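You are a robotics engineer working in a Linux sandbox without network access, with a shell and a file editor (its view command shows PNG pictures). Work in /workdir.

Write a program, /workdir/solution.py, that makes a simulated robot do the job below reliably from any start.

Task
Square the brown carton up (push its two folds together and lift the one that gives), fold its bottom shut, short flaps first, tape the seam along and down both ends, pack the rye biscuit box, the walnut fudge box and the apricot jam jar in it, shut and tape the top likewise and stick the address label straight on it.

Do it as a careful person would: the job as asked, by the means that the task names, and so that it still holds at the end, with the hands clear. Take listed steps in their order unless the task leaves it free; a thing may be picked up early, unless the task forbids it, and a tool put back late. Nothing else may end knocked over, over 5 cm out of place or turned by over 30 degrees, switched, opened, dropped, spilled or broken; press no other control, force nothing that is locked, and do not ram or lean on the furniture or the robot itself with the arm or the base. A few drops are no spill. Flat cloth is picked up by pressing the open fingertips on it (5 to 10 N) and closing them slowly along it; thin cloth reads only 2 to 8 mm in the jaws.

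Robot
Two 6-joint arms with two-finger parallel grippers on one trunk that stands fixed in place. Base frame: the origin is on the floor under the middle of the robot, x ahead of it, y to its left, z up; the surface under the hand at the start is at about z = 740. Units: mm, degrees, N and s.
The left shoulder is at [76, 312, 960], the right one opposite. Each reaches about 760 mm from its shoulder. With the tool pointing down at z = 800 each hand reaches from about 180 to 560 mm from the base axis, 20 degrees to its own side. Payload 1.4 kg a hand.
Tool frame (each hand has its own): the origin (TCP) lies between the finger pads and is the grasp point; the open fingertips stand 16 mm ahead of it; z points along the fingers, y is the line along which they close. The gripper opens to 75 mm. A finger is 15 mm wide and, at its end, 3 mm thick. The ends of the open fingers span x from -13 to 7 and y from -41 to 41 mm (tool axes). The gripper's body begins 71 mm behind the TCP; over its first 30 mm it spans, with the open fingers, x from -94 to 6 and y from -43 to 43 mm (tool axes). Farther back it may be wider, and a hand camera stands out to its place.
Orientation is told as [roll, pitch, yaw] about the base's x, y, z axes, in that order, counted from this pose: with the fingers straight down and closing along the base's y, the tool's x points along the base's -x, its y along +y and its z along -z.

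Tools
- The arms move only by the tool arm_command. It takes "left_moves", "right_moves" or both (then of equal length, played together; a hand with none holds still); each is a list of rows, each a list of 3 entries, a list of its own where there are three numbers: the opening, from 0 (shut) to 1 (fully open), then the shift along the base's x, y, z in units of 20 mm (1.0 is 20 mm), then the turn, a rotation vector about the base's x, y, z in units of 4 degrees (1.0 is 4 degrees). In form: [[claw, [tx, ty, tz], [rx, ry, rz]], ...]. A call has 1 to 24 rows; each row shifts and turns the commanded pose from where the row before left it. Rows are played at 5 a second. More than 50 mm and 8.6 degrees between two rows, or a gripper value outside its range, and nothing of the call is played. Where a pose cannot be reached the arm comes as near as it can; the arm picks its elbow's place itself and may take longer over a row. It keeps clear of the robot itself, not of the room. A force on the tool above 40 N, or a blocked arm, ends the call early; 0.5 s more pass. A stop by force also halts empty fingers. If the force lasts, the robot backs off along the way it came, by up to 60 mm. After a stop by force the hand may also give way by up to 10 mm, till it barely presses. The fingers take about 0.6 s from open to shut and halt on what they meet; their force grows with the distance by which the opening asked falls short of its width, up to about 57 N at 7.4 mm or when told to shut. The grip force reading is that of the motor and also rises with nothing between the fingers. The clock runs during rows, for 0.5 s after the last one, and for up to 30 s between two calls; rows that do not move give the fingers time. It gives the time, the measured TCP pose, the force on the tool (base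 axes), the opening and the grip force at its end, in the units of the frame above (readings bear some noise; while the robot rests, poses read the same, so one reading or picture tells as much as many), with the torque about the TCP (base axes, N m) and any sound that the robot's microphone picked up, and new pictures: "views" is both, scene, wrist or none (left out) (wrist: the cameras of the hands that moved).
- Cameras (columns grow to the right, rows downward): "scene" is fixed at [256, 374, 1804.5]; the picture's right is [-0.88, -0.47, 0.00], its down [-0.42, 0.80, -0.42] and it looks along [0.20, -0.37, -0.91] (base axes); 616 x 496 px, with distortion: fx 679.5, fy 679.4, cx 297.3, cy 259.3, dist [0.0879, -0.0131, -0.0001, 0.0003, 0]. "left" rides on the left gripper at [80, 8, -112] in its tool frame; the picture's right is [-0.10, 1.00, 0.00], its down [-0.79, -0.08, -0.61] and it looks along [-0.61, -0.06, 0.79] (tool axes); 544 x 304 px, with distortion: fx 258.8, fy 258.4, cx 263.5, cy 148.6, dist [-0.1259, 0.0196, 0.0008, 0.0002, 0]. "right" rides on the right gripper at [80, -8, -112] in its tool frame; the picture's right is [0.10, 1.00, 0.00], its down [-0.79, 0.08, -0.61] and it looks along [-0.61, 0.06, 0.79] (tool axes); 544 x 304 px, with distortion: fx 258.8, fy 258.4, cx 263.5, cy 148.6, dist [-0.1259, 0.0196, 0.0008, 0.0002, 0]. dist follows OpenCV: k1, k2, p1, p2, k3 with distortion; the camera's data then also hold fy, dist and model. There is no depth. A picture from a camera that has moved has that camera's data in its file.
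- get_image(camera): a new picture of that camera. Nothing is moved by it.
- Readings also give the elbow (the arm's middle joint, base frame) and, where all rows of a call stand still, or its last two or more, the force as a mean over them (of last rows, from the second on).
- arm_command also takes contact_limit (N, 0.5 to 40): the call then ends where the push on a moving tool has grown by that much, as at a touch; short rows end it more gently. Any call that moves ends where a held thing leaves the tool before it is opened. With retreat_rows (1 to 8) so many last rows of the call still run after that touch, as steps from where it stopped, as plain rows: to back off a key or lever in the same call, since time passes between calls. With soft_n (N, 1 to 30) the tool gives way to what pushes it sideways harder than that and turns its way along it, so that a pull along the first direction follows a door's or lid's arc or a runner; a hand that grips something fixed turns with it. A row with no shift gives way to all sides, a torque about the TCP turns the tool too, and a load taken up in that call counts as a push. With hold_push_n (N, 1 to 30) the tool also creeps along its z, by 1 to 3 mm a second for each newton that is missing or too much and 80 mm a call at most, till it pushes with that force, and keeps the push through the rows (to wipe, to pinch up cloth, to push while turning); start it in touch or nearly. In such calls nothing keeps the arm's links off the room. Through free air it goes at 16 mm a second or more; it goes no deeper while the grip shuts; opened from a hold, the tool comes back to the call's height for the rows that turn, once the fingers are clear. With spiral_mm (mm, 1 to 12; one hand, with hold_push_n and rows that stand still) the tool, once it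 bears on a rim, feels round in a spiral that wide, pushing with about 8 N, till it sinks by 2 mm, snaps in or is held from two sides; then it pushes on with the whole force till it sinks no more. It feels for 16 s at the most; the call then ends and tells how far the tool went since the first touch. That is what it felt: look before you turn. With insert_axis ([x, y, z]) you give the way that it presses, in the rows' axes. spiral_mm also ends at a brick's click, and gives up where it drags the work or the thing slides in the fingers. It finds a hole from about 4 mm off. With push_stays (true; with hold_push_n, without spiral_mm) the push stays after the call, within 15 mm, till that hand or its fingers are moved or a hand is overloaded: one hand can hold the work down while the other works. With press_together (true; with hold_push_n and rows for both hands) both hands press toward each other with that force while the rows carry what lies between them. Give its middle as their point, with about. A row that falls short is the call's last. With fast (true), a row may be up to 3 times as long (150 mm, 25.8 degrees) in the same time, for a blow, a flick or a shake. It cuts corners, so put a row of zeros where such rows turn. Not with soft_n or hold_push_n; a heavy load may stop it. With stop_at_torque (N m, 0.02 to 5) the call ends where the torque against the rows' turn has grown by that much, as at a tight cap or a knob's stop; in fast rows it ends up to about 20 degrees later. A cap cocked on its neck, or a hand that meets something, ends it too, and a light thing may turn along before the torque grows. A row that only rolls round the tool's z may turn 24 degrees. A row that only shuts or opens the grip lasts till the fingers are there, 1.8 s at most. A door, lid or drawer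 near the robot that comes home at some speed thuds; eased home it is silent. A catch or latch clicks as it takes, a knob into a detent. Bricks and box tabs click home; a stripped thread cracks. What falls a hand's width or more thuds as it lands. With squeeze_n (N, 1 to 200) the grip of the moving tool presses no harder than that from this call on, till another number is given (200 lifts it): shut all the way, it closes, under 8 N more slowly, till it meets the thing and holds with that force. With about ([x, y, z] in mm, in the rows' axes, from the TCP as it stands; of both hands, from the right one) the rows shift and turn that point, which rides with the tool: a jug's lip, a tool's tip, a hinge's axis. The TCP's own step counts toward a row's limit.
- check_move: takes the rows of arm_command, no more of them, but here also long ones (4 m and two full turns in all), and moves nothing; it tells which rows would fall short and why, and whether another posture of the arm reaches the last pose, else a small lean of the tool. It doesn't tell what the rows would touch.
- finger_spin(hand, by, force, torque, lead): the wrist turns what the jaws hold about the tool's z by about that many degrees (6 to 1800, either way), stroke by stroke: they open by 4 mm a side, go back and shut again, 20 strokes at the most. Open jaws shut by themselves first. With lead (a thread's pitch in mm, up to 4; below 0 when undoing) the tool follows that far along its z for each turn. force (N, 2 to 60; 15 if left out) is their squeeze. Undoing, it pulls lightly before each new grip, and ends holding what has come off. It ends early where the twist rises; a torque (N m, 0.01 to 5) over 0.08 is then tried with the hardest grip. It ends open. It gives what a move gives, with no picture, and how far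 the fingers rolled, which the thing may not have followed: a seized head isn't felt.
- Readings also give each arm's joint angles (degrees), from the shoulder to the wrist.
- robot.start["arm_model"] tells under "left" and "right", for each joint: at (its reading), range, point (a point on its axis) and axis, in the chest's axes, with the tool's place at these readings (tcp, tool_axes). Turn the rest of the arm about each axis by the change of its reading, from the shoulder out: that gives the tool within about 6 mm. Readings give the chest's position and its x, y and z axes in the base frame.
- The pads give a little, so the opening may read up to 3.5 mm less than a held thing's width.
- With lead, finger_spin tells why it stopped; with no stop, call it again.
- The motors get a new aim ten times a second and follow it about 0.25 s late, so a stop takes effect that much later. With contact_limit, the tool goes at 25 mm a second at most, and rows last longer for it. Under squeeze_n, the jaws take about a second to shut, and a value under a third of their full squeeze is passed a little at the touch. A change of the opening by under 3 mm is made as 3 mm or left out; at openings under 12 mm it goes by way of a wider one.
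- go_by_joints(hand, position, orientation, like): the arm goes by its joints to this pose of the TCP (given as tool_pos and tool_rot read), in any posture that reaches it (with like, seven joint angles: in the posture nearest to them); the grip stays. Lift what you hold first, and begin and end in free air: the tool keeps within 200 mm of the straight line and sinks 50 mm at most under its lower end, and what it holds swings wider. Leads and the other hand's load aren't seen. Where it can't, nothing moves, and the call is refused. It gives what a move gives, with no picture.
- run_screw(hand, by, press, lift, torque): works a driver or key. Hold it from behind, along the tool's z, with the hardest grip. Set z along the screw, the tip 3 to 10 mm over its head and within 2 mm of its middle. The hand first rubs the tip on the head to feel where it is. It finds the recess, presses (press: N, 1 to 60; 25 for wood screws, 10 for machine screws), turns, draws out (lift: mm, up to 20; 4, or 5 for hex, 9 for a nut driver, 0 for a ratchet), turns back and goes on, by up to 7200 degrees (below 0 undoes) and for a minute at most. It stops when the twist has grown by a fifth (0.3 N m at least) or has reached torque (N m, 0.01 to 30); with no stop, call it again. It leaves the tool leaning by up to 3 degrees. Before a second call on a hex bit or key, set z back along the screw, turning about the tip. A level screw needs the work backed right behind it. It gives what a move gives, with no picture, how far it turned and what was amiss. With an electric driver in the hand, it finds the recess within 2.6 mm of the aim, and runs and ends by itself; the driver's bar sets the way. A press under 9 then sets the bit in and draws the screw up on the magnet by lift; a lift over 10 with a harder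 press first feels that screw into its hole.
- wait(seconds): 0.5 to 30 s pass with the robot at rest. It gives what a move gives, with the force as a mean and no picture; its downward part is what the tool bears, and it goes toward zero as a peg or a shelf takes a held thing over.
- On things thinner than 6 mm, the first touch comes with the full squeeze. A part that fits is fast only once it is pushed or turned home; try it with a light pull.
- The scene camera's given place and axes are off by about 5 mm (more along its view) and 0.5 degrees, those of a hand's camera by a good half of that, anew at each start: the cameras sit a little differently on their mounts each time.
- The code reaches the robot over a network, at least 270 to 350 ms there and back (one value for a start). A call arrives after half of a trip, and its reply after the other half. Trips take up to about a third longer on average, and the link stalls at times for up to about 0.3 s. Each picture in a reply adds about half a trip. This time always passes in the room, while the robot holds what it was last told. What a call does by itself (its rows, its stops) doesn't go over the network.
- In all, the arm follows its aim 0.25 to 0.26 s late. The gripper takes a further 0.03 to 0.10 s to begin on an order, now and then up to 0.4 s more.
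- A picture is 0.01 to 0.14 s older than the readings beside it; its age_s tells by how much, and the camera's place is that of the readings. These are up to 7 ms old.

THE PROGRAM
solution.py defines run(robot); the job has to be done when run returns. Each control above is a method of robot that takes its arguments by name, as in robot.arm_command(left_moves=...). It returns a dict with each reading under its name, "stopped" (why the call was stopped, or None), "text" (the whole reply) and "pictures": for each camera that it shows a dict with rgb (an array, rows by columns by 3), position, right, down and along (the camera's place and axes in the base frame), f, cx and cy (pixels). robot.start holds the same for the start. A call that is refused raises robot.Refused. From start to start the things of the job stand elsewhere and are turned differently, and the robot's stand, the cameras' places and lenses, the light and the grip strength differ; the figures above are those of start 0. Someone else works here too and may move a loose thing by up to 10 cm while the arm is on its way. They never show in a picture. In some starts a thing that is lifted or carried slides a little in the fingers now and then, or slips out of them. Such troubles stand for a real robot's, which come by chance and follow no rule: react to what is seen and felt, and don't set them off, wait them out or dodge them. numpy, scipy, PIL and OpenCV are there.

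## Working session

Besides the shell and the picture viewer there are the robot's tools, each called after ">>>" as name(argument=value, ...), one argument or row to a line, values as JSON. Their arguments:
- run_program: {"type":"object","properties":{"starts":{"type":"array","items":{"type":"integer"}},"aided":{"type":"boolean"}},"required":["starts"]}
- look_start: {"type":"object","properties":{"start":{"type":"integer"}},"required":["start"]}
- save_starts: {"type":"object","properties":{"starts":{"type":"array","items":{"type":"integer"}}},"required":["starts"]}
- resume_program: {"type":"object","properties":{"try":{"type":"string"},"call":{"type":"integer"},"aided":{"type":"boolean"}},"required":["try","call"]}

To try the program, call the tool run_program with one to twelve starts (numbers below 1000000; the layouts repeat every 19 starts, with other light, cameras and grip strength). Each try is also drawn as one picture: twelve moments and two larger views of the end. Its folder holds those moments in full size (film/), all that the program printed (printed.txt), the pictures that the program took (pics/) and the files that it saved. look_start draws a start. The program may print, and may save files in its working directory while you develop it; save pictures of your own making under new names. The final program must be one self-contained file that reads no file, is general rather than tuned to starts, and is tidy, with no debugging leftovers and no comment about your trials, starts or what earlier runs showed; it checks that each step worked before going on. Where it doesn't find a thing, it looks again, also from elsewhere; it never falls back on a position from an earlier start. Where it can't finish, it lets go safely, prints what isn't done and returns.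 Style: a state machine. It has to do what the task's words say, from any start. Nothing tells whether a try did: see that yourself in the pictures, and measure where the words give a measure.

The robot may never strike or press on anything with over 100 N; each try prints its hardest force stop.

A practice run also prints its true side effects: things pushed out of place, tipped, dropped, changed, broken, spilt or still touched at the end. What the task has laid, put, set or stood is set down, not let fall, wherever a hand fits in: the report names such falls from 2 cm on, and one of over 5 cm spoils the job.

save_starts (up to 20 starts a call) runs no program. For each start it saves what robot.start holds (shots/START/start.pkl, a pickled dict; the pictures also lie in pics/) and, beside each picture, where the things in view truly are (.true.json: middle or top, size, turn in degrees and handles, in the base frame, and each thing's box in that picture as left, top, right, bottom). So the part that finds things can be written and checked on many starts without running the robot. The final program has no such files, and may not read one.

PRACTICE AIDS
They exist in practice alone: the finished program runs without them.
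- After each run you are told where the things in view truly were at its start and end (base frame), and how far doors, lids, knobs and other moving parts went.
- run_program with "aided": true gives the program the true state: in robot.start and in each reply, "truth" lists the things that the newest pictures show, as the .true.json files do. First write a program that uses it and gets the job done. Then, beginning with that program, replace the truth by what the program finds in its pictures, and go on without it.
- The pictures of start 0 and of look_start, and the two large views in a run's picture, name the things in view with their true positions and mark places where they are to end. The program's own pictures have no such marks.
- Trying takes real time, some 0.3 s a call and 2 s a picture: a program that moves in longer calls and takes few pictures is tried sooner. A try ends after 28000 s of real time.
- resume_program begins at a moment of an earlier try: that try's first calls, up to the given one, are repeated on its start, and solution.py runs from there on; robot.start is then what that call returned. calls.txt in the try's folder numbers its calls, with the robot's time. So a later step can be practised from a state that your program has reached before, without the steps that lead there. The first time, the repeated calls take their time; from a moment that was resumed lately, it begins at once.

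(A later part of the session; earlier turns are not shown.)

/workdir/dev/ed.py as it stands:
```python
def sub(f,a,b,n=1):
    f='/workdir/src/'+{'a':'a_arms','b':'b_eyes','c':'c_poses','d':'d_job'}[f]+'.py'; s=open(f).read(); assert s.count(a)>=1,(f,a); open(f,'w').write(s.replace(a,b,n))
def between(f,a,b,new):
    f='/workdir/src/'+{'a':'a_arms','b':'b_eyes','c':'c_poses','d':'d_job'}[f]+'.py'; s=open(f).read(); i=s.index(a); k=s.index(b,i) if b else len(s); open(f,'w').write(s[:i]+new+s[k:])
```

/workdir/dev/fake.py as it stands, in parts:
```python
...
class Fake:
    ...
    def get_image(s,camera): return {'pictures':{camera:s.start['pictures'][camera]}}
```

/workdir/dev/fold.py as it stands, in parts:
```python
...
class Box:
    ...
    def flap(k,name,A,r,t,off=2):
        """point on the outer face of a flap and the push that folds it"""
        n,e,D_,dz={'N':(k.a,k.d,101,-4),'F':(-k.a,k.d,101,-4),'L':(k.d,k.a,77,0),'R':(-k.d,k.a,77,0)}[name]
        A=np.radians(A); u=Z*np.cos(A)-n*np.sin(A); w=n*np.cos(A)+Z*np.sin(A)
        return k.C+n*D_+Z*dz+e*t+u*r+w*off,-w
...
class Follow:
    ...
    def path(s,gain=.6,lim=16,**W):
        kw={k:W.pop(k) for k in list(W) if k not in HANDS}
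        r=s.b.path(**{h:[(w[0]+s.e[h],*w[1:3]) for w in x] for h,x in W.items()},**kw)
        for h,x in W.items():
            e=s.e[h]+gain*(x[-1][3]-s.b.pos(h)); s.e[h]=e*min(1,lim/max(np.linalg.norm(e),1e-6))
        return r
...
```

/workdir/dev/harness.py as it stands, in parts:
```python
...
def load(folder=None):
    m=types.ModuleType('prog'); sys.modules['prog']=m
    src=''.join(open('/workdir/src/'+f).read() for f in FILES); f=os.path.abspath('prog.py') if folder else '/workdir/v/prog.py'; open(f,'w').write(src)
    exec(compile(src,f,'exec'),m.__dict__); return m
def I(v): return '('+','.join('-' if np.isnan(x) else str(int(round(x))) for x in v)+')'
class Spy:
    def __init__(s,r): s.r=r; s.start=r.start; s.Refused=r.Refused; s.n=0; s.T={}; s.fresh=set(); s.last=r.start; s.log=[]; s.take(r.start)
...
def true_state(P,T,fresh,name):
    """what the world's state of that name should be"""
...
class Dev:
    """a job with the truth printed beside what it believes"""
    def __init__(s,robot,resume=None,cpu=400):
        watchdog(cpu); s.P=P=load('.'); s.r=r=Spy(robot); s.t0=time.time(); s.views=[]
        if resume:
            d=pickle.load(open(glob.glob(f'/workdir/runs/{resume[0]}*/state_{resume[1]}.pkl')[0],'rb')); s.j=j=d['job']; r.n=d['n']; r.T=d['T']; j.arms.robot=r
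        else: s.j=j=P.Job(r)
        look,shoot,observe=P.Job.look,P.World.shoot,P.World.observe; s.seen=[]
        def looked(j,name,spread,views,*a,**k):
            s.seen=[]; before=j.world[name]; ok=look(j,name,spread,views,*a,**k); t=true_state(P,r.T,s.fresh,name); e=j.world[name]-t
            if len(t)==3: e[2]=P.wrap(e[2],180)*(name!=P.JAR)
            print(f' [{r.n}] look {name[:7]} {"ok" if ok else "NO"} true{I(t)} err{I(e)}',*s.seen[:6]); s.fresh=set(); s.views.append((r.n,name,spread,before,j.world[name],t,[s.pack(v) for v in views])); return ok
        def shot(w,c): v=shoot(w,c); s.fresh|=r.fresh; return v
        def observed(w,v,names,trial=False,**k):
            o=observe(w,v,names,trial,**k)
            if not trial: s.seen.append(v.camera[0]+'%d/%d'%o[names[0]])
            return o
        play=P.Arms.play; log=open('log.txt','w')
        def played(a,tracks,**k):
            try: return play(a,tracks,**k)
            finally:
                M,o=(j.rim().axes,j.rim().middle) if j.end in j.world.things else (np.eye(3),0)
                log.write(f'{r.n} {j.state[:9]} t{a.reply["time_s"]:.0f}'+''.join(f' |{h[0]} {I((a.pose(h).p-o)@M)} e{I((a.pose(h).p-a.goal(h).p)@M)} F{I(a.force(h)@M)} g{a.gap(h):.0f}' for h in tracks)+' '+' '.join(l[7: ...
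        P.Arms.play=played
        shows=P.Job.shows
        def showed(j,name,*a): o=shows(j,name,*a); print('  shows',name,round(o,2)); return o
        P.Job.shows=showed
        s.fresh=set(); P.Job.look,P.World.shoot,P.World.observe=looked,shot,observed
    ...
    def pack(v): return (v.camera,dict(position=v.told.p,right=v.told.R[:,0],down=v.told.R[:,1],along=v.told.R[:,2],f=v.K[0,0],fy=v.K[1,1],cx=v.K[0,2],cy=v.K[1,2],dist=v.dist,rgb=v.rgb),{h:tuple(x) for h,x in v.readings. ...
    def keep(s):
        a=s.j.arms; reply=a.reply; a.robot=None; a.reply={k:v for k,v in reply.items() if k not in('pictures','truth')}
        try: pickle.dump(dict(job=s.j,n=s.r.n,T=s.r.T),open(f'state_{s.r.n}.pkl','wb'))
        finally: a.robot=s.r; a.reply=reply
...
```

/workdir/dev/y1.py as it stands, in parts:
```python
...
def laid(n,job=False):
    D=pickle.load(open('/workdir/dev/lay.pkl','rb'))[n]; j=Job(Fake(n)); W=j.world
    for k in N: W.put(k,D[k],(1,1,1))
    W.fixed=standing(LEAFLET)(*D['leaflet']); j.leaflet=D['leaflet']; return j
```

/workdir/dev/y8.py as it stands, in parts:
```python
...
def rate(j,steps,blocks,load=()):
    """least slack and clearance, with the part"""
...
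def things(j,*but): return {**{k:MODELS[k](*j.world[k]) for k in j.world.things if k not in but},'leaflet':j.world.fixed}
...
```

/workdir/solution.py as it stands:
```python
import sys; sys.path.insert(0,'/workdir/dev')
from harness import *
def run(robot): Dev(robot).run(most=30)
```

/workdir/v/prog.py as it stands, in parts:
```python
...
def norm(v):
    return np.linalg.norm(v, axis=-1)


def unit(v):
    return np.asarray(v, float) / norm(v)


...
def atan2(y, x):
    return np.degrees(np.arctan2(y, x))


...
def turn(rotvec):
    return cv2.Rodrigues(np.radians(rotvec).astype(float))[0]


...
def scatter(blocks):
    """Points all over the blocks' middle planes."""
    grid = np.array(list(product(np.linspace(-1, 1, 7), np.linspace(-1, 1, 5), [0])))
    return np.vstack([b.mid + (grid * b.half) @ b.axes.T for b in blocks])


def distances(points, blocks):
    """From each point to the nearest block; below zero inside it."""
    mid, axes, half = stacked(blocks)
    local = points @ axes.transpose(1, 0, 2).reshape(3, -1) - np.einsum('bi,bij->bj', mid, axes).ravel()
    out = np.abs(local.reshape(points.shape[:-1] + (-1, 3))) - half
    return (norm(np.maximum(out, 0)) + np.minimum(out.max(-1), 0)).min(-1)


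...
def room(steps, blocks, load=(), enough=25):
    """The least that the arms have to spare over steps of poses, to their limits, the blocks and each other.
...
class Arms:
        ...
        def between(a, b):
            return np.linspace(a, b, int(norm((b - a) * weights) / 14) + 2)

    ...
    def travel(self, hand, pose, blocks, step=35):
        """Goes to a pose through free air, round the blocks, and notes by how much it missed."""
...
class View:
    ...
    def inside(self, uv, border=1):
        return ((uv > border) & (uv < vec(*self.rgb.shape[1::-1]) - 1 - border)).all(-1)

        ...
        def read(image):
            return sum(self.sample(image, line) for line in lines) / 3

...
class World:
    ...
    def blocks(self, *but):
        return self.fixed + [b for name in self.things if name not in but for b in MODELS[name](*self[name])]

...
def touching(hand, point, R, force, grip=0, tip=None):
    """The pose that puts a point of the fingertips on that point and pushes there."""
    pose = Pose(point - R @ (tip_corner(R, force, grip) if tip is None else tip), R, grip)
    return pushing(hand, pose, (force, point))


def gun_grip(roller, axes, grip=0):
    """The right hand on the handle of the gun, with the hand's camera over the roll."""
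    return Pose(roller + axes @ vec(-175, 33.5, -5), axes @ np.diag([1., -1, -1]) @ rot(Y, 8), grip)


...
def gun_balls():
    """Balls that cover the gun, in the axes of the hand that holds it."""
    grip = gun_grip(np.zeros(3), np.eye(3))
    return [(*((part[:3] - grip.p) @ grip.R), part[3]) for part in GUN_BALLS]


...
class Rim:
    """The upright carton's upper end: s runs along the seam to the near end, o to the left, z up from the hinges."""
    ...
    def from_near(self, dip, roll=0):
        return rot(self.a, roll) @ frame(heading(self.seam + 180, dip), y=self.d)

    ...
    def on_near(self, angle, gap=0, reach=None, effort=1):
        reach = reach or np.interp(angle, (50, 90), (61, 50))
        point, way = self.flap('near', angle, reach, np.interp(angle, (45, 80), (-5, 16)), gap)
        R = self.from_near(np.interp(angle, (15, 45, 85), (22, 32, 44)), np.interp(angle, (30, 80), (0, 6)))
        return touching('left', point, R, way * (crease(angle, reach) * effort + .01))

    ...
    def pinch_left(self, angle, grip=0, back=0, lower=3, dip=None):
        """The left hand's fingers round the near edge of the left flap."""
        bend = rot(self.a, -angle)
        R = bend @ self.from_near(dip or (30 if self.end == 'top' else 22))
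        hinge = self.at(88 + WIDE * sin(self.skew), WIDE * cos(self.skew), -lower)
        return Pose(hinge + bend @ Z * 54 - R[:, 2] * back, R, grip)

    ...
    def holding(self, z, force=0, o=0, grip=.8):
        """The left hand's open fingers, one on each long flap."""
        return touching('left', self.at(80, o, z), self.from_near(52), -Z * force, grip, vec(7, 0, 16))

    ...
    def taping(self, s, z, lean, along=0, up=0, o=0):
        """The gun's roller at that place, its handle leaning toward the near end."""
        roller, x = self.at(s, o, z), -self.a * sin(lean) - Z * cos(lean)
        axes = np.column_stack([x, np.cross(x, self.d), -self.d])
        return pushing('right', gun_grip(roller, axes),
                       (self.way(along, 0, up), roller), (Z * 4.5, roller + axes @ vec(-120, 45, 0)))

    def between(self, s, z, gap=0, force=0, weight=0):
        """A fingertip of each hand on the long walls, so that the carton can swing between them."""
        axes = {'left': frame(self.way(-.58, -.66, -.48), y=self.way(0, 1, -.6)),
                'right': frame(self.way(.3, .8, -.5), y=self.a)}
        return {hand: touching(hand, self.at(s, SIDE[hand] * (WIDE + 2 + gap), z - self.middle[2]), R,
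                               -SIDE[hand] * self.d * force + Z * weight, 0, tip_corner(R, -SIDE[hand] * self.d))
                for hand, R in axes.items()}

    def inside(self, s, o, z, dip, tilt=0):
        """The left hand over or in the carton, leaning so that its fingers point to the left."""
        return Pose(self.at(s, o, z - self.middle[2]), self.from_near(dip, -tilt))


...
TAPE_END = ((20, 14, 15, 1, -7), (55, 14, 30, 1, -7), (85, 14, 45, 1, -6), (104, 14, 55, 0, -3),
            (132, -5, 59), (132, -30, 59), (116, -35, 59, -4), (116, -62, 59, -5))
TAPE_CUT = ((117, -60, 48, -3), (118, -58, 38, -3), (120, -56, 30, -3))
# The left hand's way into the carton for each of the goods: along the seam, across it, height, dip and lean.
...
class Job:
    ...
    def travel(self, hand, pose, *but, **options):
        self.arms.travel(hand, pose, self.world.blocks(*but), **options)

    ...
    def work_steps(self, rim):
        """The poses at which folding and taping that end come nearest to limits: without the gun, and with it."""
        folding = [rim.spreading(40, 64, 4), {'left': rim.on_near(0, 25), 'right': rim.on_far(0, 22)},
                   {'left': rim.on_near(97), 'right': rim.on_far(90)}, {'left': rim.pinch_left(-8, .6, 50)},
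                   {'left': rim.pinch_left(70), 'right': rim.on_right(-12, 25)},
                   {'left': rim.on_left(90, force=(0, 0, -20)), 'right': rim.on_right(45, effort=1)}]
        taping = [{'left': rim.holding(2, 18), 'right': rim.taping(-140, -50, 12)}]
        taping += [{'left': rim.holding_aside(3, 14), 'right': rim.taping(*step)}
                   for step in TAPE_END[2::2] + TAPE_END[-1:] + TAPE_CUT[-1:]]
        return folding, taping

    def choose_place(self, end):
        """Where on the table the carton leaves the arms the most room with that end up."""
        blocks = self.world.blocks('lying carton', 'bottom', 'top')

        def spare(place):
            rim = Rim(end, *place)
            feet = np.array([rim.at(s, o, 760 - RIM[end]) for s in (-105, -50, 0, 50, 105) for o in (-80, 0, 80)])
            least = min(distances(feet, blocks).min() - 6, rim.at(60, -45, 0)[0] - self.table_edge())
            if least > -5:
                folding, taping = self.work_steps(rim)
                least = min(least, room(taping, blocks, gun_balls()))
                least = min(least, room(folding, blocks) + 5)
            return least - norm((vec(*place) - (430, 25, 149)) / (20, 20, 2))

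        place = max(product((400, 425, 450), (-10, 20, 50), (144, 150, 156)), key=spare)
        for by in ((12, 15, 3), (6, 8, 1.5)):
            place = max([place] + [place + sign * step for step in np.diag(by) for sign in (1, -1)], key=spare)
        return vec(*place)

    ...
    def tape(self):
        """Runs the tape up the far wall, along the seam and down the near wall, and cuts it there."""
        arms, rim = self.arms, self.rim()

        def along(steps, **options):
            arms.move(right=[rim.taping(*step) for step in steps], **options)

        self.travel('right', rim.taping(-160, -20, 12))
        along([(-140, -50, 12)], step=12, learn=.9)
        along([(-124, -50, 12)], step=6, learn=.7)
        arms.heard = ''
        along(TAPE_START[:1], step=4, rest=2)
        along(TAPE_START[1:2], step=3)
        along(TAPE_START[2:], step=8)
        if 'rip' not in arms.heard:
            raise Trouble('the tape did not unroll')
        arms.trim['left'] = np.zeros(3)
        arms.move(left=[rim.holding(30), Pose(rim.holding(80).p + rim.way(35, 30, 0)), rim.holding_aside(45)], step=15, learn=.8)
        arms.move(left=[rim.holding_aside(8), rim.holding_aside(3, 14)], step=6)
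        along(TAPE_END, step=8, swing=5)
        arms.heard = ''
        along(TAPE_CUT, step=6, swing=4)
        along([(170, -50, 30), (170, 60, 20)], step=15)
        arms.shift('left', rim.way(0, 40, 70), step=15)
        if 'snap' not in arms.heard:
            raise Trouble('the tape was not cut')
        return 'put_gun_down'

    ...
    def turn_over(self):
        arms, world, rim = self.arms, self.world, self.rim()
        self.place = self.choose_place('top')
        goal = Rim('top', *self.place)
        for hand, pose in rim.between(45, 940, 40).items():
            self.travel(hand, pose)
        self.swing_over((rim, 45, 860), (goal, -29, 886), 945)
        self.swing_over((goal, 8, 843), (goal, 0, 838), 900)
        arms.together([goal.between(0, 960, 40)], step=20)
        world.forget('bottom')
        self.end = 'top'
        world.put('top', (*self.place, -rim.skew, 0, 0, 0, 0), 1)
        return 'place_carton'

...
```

```bash
cd /workdir/dev; cat > t1.py <<'EOF'
from y8 import *
def sets(j,rim):
    f,t=j.work_steps(rim)
    return dict(fold=f,tape=t,turn=[rim.between(8,843,25),rim.between(-29,886,25),rim.between(0,838,0,18)],
      pack=[{'left':rim.inside(*s)._replace(grip=.8)} for w in WAYS_IN.values() for s in (w[0],w[-1])])
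for n in range(19):
    j=laid(n); B=things(j,'flat carton','gun'); rim=Rim('top',455,35,150); print(n,I(j.world['feeder']),end=' ')
    feet=np.array([rim.at(s, o, -88) for s in (-105, -50, 0, 50, 105) for o in (-80, 0, 80)])
    print(min((round(distances(feet,b).min()),k[:4]) for k,b in B.items()),end=' ')
    for k,st in sets(j,rim).items():
        c=rate(j,st,B,gun_balls() if k=='tape' else ())[1]
        if c[4] not in('body','arm'): print(k,c,end=' ')
    print()
EOF
timeout 200 python t1.py | tr -d "'" | sed 's/, /,/g'
```

```text
0 (621,-355,-83) (-9,rye ) pack (26,1,l,fing,rye bi) 
1 (419,-216,-92) (-3,leaf) tape (-24,0,r,gun,leafle) turn (-8,0,r,cam,feeder) pack (29,5,l,tip,leafle) 
2 (565,-170,-90) (25,feed) 
3 (495,-244,-79) (48,leaf) turn (21,2,r,cam,feeder) 
4 (471,-148,-90) (2,feed) turn (0,2,r,cam,feeder) pack (32,3,l,fing,feeder) 
5 (469,-257,-82) (-9,leaf) tape (-19,0,r,gun,leafle) turn (20,0,r,cam,feeder) pack (35,5,l,tip,leafle) 
6 (547,-137,-96) (-4,feed) turn (33,2,r,cam,feeder) pack (25,5,l,fing,feeder) 
7 (515,-320,-90) (26,rye ) 
8 (459,-219,-90) (-8,leaf) tape (-28,0,r,gun,leafle) turn (1,0,r,cam,feeder) pack (16,5,l,tip,leafle) 
9 (556,-129,-99) (6,feed) pack (17,5,l,fing,feeder) 
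10 (616,-241,-77) (70,waln) 
11 (515,-220,-90) (29,leaf) turn (13,2,r,cam,feeder) 
12 (577,-191,-116) (59,feed) 
13 (521,-252,-92) (11,leaf) turn (37,2,r,cam,feeder) 
14 (431,-244,-87) (1,leaf) tape (-13,0,r,gun,leafle) turn (-6,0,r,cam,feeder) 
15 (564,-204,-93) (56,feed) 
16 (478,-192,-97) (40,leaf) turn (0,2,r,cam,feeder) 
17 (512,-160,-89) (14,feed) turn (6,2,r,cam,feeder) 
18 (478,-141,-92) (-4,feed) tape (-17,0,r,gun,leafle) turn (0,2,r,cam,feeder) pack (25,3,l,fing,feeder) 
```

```bash
cd /workdir/dev; cat > t1.py <<'EOF'
from y8 import *
j=laid(14)
for pl in ((410,0,147),(425,20,147),(455,35,150)):
  rim=Rim('top',*pl); print(pl)
  for dip in (22,30,36,42,48):
    R=rim.from_near(dip); st=[]
    for g,f in ((25,0),(0,6)):
        pt,w=rim.flap('near',0,61,-5,g); st.append({'left':touching('left',pt,R,w*(f+.01))})
    print('  ',dip,*rate(j,st,{}),'|',*rate(j,[{'left':rim.pinch_left(a,.6,b,dip=dip)} for a,b in ((-8,50),(0,0),(35,0),(70,0),(40,40))],{}))
  print('  ',[rate(j,[{'right':rim.taping(*s)}],{},gun_balls()) for s in ((116,-62,59,-5),(118,-58,38,-3),(120,-56,30,-3),(116,-50,59,-5),(118,-50,38,-3),(150,-40,35))])
EOF
timeout 200 python t1.py | tr -d "'" | sed 's/, /,/g'; grep -n "near\|dirn(" ../runs/078_start7/solution.py | head; grep -n "def short" -A14 fold.py x_fold.py | cut -c1-240 | head -30
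```

```text
(410,0,147)
   22 (8,0,l,3) (-21,0,l,cam,body) | (-3,3,l,4) (-18,3,l,wrist,body)
   30 (16,0,l,3) (-13,0,l,cam,body) | (14,3,l,4) (-11,3,l,wrist,body)
   36 (22,0,l,3) (4,0,l,cam,body) | (25,3,l,5) (-6,3,l,wrist,body)
   42 (28,0,l,3) (21,0,l,cam,body) | (20,3,l,5) (1,3,l,wrist,body)
   48 (35,0,l,3) (37,0,l,cam,body) | (17,3,l,5) (8,3,l,wrist,body)
   [[(11,0,r,4),(-3,0,r,cam,body)],[(25,0,r,4),(38,0,r,cam,body)],[(29,0,r,4),(42,0,r,upper,body)],[(14,0,r,4),(7,0,r,cam,body)],[(27,0,r,4),(42,0,r,upper,body)],[(32,0,r,4),(35,0,r,cam,body)]]
(425,20,147)
   22 (7,0,l,3) (-6,0,l,cam,body) | (-6,3,l,4) (-12,3,l,wrist,body)
   30 (15,0,l,3) (-7,0,l,cam,body) | (9,3,l,4) (-4,3,l,wrist,body)
   36 (21,0,l,3) (6,0,l,cam,body) | (22,3,l,4) (3,3,l,wrist,body)
   42 (27,0,l,3) (22,0,l,cam,body) | (24,3,l,5) (10,3,l,wrist,body)
   48 (34,0,l,3) (39,0,l,cam,body) | (20,3,l,5) (18,3,l,wrist,body)
   [[(14,0,r,4),(-1,0,r,body,body)],[(26,0,r,4),(42,0,r,upper,body)],[(30,0,r,4),(42,0,r,upper,body)],[(16,0,r,4),(11,0,r,body,body)],[(28,0,r,4),(42,0,r,upper,body)],[(33,0,r,4),(42,0,r,upper,body)]]
(455,35,150)
   22 (10,0,l,3) (13,0,l,cam,body) | (-4,3,l,4) (-5,3,l,wrist,body)
   30 (18,0,l,3) (11,0,l,cam,body) | (10,3,l,4) (9,3,l,wrist,body)
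   36 (24,0,l,3) (18,0,l,cam,body) | (23,3,l,4) (19,3,l,wrist,body)
   42 (30,0,l,3) (31,0,l,cam,body) | (25,3,l,5) (32,3,l,wrist,body)
   48 (37,0,l,3) (42,0,l,upper,body) | (21,3,l,5) (42,0,l,upper,body)
   [[(13,0,r,4),(2,0,r,body,body)],[(26,0,r,4),(42,0,r,upper,body)],[(30,0,r,4),(42,0,r,upper,body)],[(15,0,r,4),(14,0,r,body,body)],[(28,0,r,4),(42,0,r,upper,body)],[(32,0,r,4),(42,0,r,upper,body)]]
```

```bash
cd /workdir/dev; cat > e.py <<'EOF'
from ed import *
sub('c',"""        R = self.from_near(np.interp(angle, (15, 45, 85), (22, 32, 44)), np.interp(angle, (30, 80), (0, 6)))
""","""        dip = np.interp(angle, (15, 45, 85), (40, 42, 46) if self.end == 'top' else (22, 32, 44))
        R = self.from_near(dip, np.interp(angle, (30, 80), (0, 6)))
""")
sub('c',"(30 if self.end == 'top' else 22)","(42 if self.end == 'top' else 22)")
sub('d',"(116, -62, 59, -5))","(116, -56, 59, -5))")
sub('d',"TAPE_CUT = ((117, -60, 48, -3), (118, -58, 38, -3), (120, -56, 30, -3))","TAPE_CUT = ((117, -56, 48, -3), (118, -55, 38, -3), (120, -54, 30, -3))")
sub('d',"""        taping = [{'left': rim.holding(2, 18), 'right': rim.taping(-140, -50, 12)}]""","""        if rim.end == 'top':
            folding += [{'left': rim.inside(*way[0])} for way in WAYS_IN.values()]
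        taping = [{'left': rim.holding(2, 18), 'right': rim.taping(-130, -50, 12)}]""")
sub('d',"""        self.travel('right', rim.taping(-160, -20, 12))
        along([(-140, -50, 12)], step=12, learn=.9)
        along([(-124, -50, 12)], step=6, learn=.7)
""","""        self.travel('right', rim.taping(-140, 40, 12))
        along([(-134, -10, 12)], step=12, learn=.9)
        along([(-128, -50, 12)], step=8, learn=.7)
""")
sub('d',"along([(170, -50, 30), (170, 60, 20)], step=15)","along([(145, -45, 30), (155, 60, 20)], step=15)")
sub('d',"""        goal = Rim('top', *self.place)
        for hand, pose in rim.between""","""        blocks = world.blocks('bottom')

        def merit(shift):
            goal = Rim('top', *(self.place + shift))
            clear = distances(scatter(MODELS['top'](*(self.place + shift), 0, 0, 0, 0, 0)), blocks).min()
            return min(room([goal.between(8, 843, 25), goal.between(-29, 886, 25)], blocks, enough=15), clear - 20) - norm(shift) / 8

        shift = max(product((0, -20, -40), (0, 20, 40, 60, -20), (0,)), key=merit)
        goal = Rim('top', *(self.place + shift))
        for hand, pose in rim.between""")
sub('d',"world.put('top', (*self.place, -rim.skew, 0, 0, 0, 0), 1)","world.put('top', (*(self.place + shift), rim.skew, 0, 0, 0, 0), 1)")
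sub('d',"""place = max(product((400, 425, 450), (-10, 20, 50), (144, 150, 156)), key=spare)""","""place = max(product((410, 435, 460), (-10, 15, 40), (144, 150, 156)), key=spare)""")
EOF
python e.py; (timeout 550 python dry.py "(4,8,18)" > /tmp/d1.txt 2>&1 &) ; timeout 550 python dry.py "(0,14,5)" 2>&1 | sed 's/fold_[a-z]*:([^)]*)([-0-9]*, .l., .fing., .arm., [0-9]*)//g; s/put_gun_down:([^)]*)([^)]*table[^)]*)//g' | tr -d "'" | cut -c1-900; sleep 8; cat /tmp/d1.txt | sed 's/fold_[a-z]*:([^)]*)([-0-9]*, .l., .fing., .arm., [0-9]*)//g; s/put_gun_down:([^)]*)([^)]*table[^)]*)//g' | tr -d "'" | cut -c1-900
```

```text
0 [454.  15. 150.] [ 463. -523.    8.] [ 443. -543.   35.] 2473 overbend:(8, r, 4, 230)(2, l, fing, rye bi, 114) stand_up:(1, r, 6, 289)(42, l, upper, body, 231)    pack:(1, l, 4, 1551)(42, l, fing, table, 1517) pack:(1, l, 4, 1668)(41, l, fing, table, 1634)   tape:(7, r, 4, 2330)(-8, r, body, body, 2330)  (0,0,0)
14 [441.  25. 150.] [ 331. -429.    0.] [ 311. -449.   35.] 2620 push_aside:(16, r, 4, 37)(-28, l, tip, rye bi, 70)    pack:(6, l, 4, 1799)(-12, l, fing, body, 1756)   tape:(9, r, 4, 2459)(-9, r, body, body, 2459)  (-10,30,-5)
5 [428.  15. 150.] [ 437.6 -441.4   -1. ] [ 417.6 -461.4   35. ] 2506      tape:(7, r, 4, 2364)(-10, r, body, body, 2364)  (50,27,-5)
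4 [441.  55. 156.] [ 397. -347.   11.] [ 397. -367.   45.] 2526    turn_over:(5, r, 4, 1202)(-6, r, cam, feeder, 1334)   tape:(7, r, 4, 2386)(-7, r, body, body, 2386)  (16,0,-24)
8 [410.  22. 150.] [ 413.3 -376.7   -0.2] [ 413.3 -396.7   45. ] 2503 stand_up:(14, r, 4, 346)(1, r, tip, body, 287)   tape:(16, r, 6, 868)(1, r, wrist, body, 1039)  pack:(14, l, 4, 1637)(-32, l, cam, body, 1658)   tape:(9, r, 4, 2362)(-11, r, cam, body, 2362)  (0,0,0)
18 [429.  55. 156.] [ 479.8 -350.7  -15.5] [ 459.8 -370.7   45. ] 2489    turn_over:(5, r, 4, 1146)(1, r, cam, feeder, 1274)   tape:(7, r, 4, 2351)(-8, r, body, body, 2351)  (0,0,0)
```

```bash
cd /workdir; python - <<'EOF'
import json,glob
f=sorted(glob.glob('runs/081_start7/pics/*scene*.true.json'))
print(len(f))
if f:
    for t in json.load(open(f[len(f)//2])): print(str(t)[:330])
EOF
grep -n "class Gun" -A16 dev/*.py | cut -c1-250 | head -24
```

```text
0
dev/col.py:73:class Gun:
dev/col.py-74-    def __init__(s,b,C,a):
dev/col.py-75-        s.b=b; s.C=C; s.a=a; s.d=rot(Z,-90)@a; s.M=np.c_[a,s.d,Z]; s.e=b.S.get('ge',np.zeros(3)); s.dR=b.S.get('gR',np.eye(3))
dev/col.py-76-    def pose(s,x,z,al,fa=0,fz=0,o=0):
dev/col.py-77-        P=s.C+s.a*x+Z*z+s.d*o; g=G(s.a,al); p,R=tool(s.a,P,al)
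dev/col.py-78-        p,R=strained('right',p,R,[(s.a*fa+Z*fz,P),(4.5*Z,P+g@V(-120,45,0))])
dev/col.py-79-        return P+s.e+s.dR@(p-P),s.dR@R,0
dev/col.py-80-    def st(s,tag=''):
dev/col.py-81-        b=s.b; b.img(); o,Rg=roller(b); al=np.degrees(np.arctan2(-Rg[:,0]@s.a,-Rg[2,0]))
dev/col.py-82-        print(b.n,tag,I((o-s.C)@s.M),'al %.0f'%al,I(rv(Rg@G(s.a,al).T)@s.M),'F',I(b.F('right')@s.M),I(b.F('left')@s.M),'box',I((box(b)[0]-s.C)@s.M) if 'brown carton' in b.fresh else ''); return o,Rg
dev/col.py-83-    def learn(s,x,z,al,n=2):
dev/col.py-84-        for k in range(n):
dev/col.py-85-            s.b.go(right=s.pose(x,z,al),v=15); o,Rg=s.st('learn')
dev/col.py-86-            s.e=s.e+s.C+s.a*x+Z*z-o; s.dR=G(s.a,al)@Rg.T@s.dR; s.b.S.update(ge=s.e,gR=s.dR)
dev/col.py-87-    def run(s,W,**kw):
dev/col.py-88-        for w in W: s.b.go(right=s.pose(*w),**{'v':7,'w':3,**kw}); s.st(str(w))
dev/col.py-89-def forkR(G0,d,th,off,F,phi=30,W=0):
```

```bash
cd /workdir; grep -n "def roller" -A6 dev/*.py | cut -c1-300 | head; python - <<'EOF'
import pickle
d=pickle.load(open('runs/105_start36/state_67.pkl','rb')) if 0 else None
import json,glob
f=glob.glob('shots/0/pics/*scene*.true.json')
for t in json.load(open(f[0])): 
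    if 'gun' in t['name'] or 'label' in t['name'] or 'tape' in t['name']: print(str(t)[:500])
EOF
```

```text
dev/col.py:65:def roller(b):
dev/col.py-66-    """true roller centre and gun axes"""
dev/col.py-67-    g=b.T['red tape gun']; Rg=b.ori('right')@D.T@rot(Z,180).T; c=V(*g['centre']); u=U(V(*g['handles'][0])-c); w=U(Rg@V(-94,-17,0)); n=np.cross(w,u)
dev/col.py-68-    Rg=rm(np.degrees(n))@Rg; return c+Rg@V(141.5,-50.5,0),Rg
dev/col.py-69-def strained(h,p,R,loads):
dev/col.py-70-    q=ik(h,p,R); J=fk(h,q)[2]
dev/col.py-71-    F=sum(f for f,_ in loads); T=sum(np.cross(at-p,f) for f,at in loads)Traceback (most recent call last):
  File "<stdin>", line 6, in <module>
TypeError: string indices must be integers, not 'str'
```

```bash
cd /workdir/dev; python - <<'EOF'
s=open('harness.py').read()
s=s.replace("def __init__(s,robot,resume=None,cpu=400):","def __init__(s,robot,resume=None,cpu=900,spy=()):")
s=s.replace("""+' '+' '.join(l[7:] for l in a.reply['text'].split('\\n') if l.startswith('heard'))+'\\n'); log.flush()""","""+' '+' '.join(l[7:] for l in a.reply['text'].split('\\n') if l.startswith('heard')).replace('rip, ','')+(s.peek() if j.state in spy else '')+'\\n'); log.flush()""")
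s=s.replace("""    def keep(s):""","""    def peek(s):
        j,P,r=s.j,s.P,s.r; r.get_image(camera='scene'); o=' ##'; T=r.T; A=j.arms
        if j.end not in j.world.things: return ''
        t=true_state(P,T,r.fresh,j.end); k=j.rim()
        if not np.isnan(t[0]): s.rim=P.Rim(j.end,*t[:3]); o+=' box'+I(np.r_[(s.rim.middle-k.middle)@k.axes[:,:2],t[2]-k.seam,t[3:]])
        k=getattr(s,'rim',k)
        if j.state=='turn_over' and 'inside' in r.fresh: c=np.array(T['brown carton']['centre']); u=(T['inside']['top']-c)@k.axes; o=f' ## swing {P.atan2(u[0],-u[2]):.0f} side {u[1]:.0f} at{I((c-k.middle*(1,1,0))@k.axes)}'
        if A.load['right'] and 'red tape gun' in r.fresh:
            g=T['red tape gun']; h=A.pose('right'); g0=P.gun_grip(np.zeros(3),np.eye(3)); Rg=h.R@g0.R.T; mine=h.p-Rg@g0.p; c=np.array(g['centre'])
            Rg=P.turn(np.degrees(np.cross(P.unit(Rg@[-94,-17,0]),P.unit(g['handles'][0]-c))))@Rg; ro=c+Rg@P.ROLLER
            o+=' roller'+I((ro-k.middle)@k.axes)+' off'+I((ro-mine)@Rg)
        return o
    def keep(s):""")
open('harness.py','w').write(s)
EOF
cat > ../solution.py <<'EOF'
import sys; sys.path.insert(0,'/workdir/dev')
from harness import *
def run(robot): Dev(robot,spy=('tape','turn_over')).run(most=50)
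EOF
```

```text
(no output)
```

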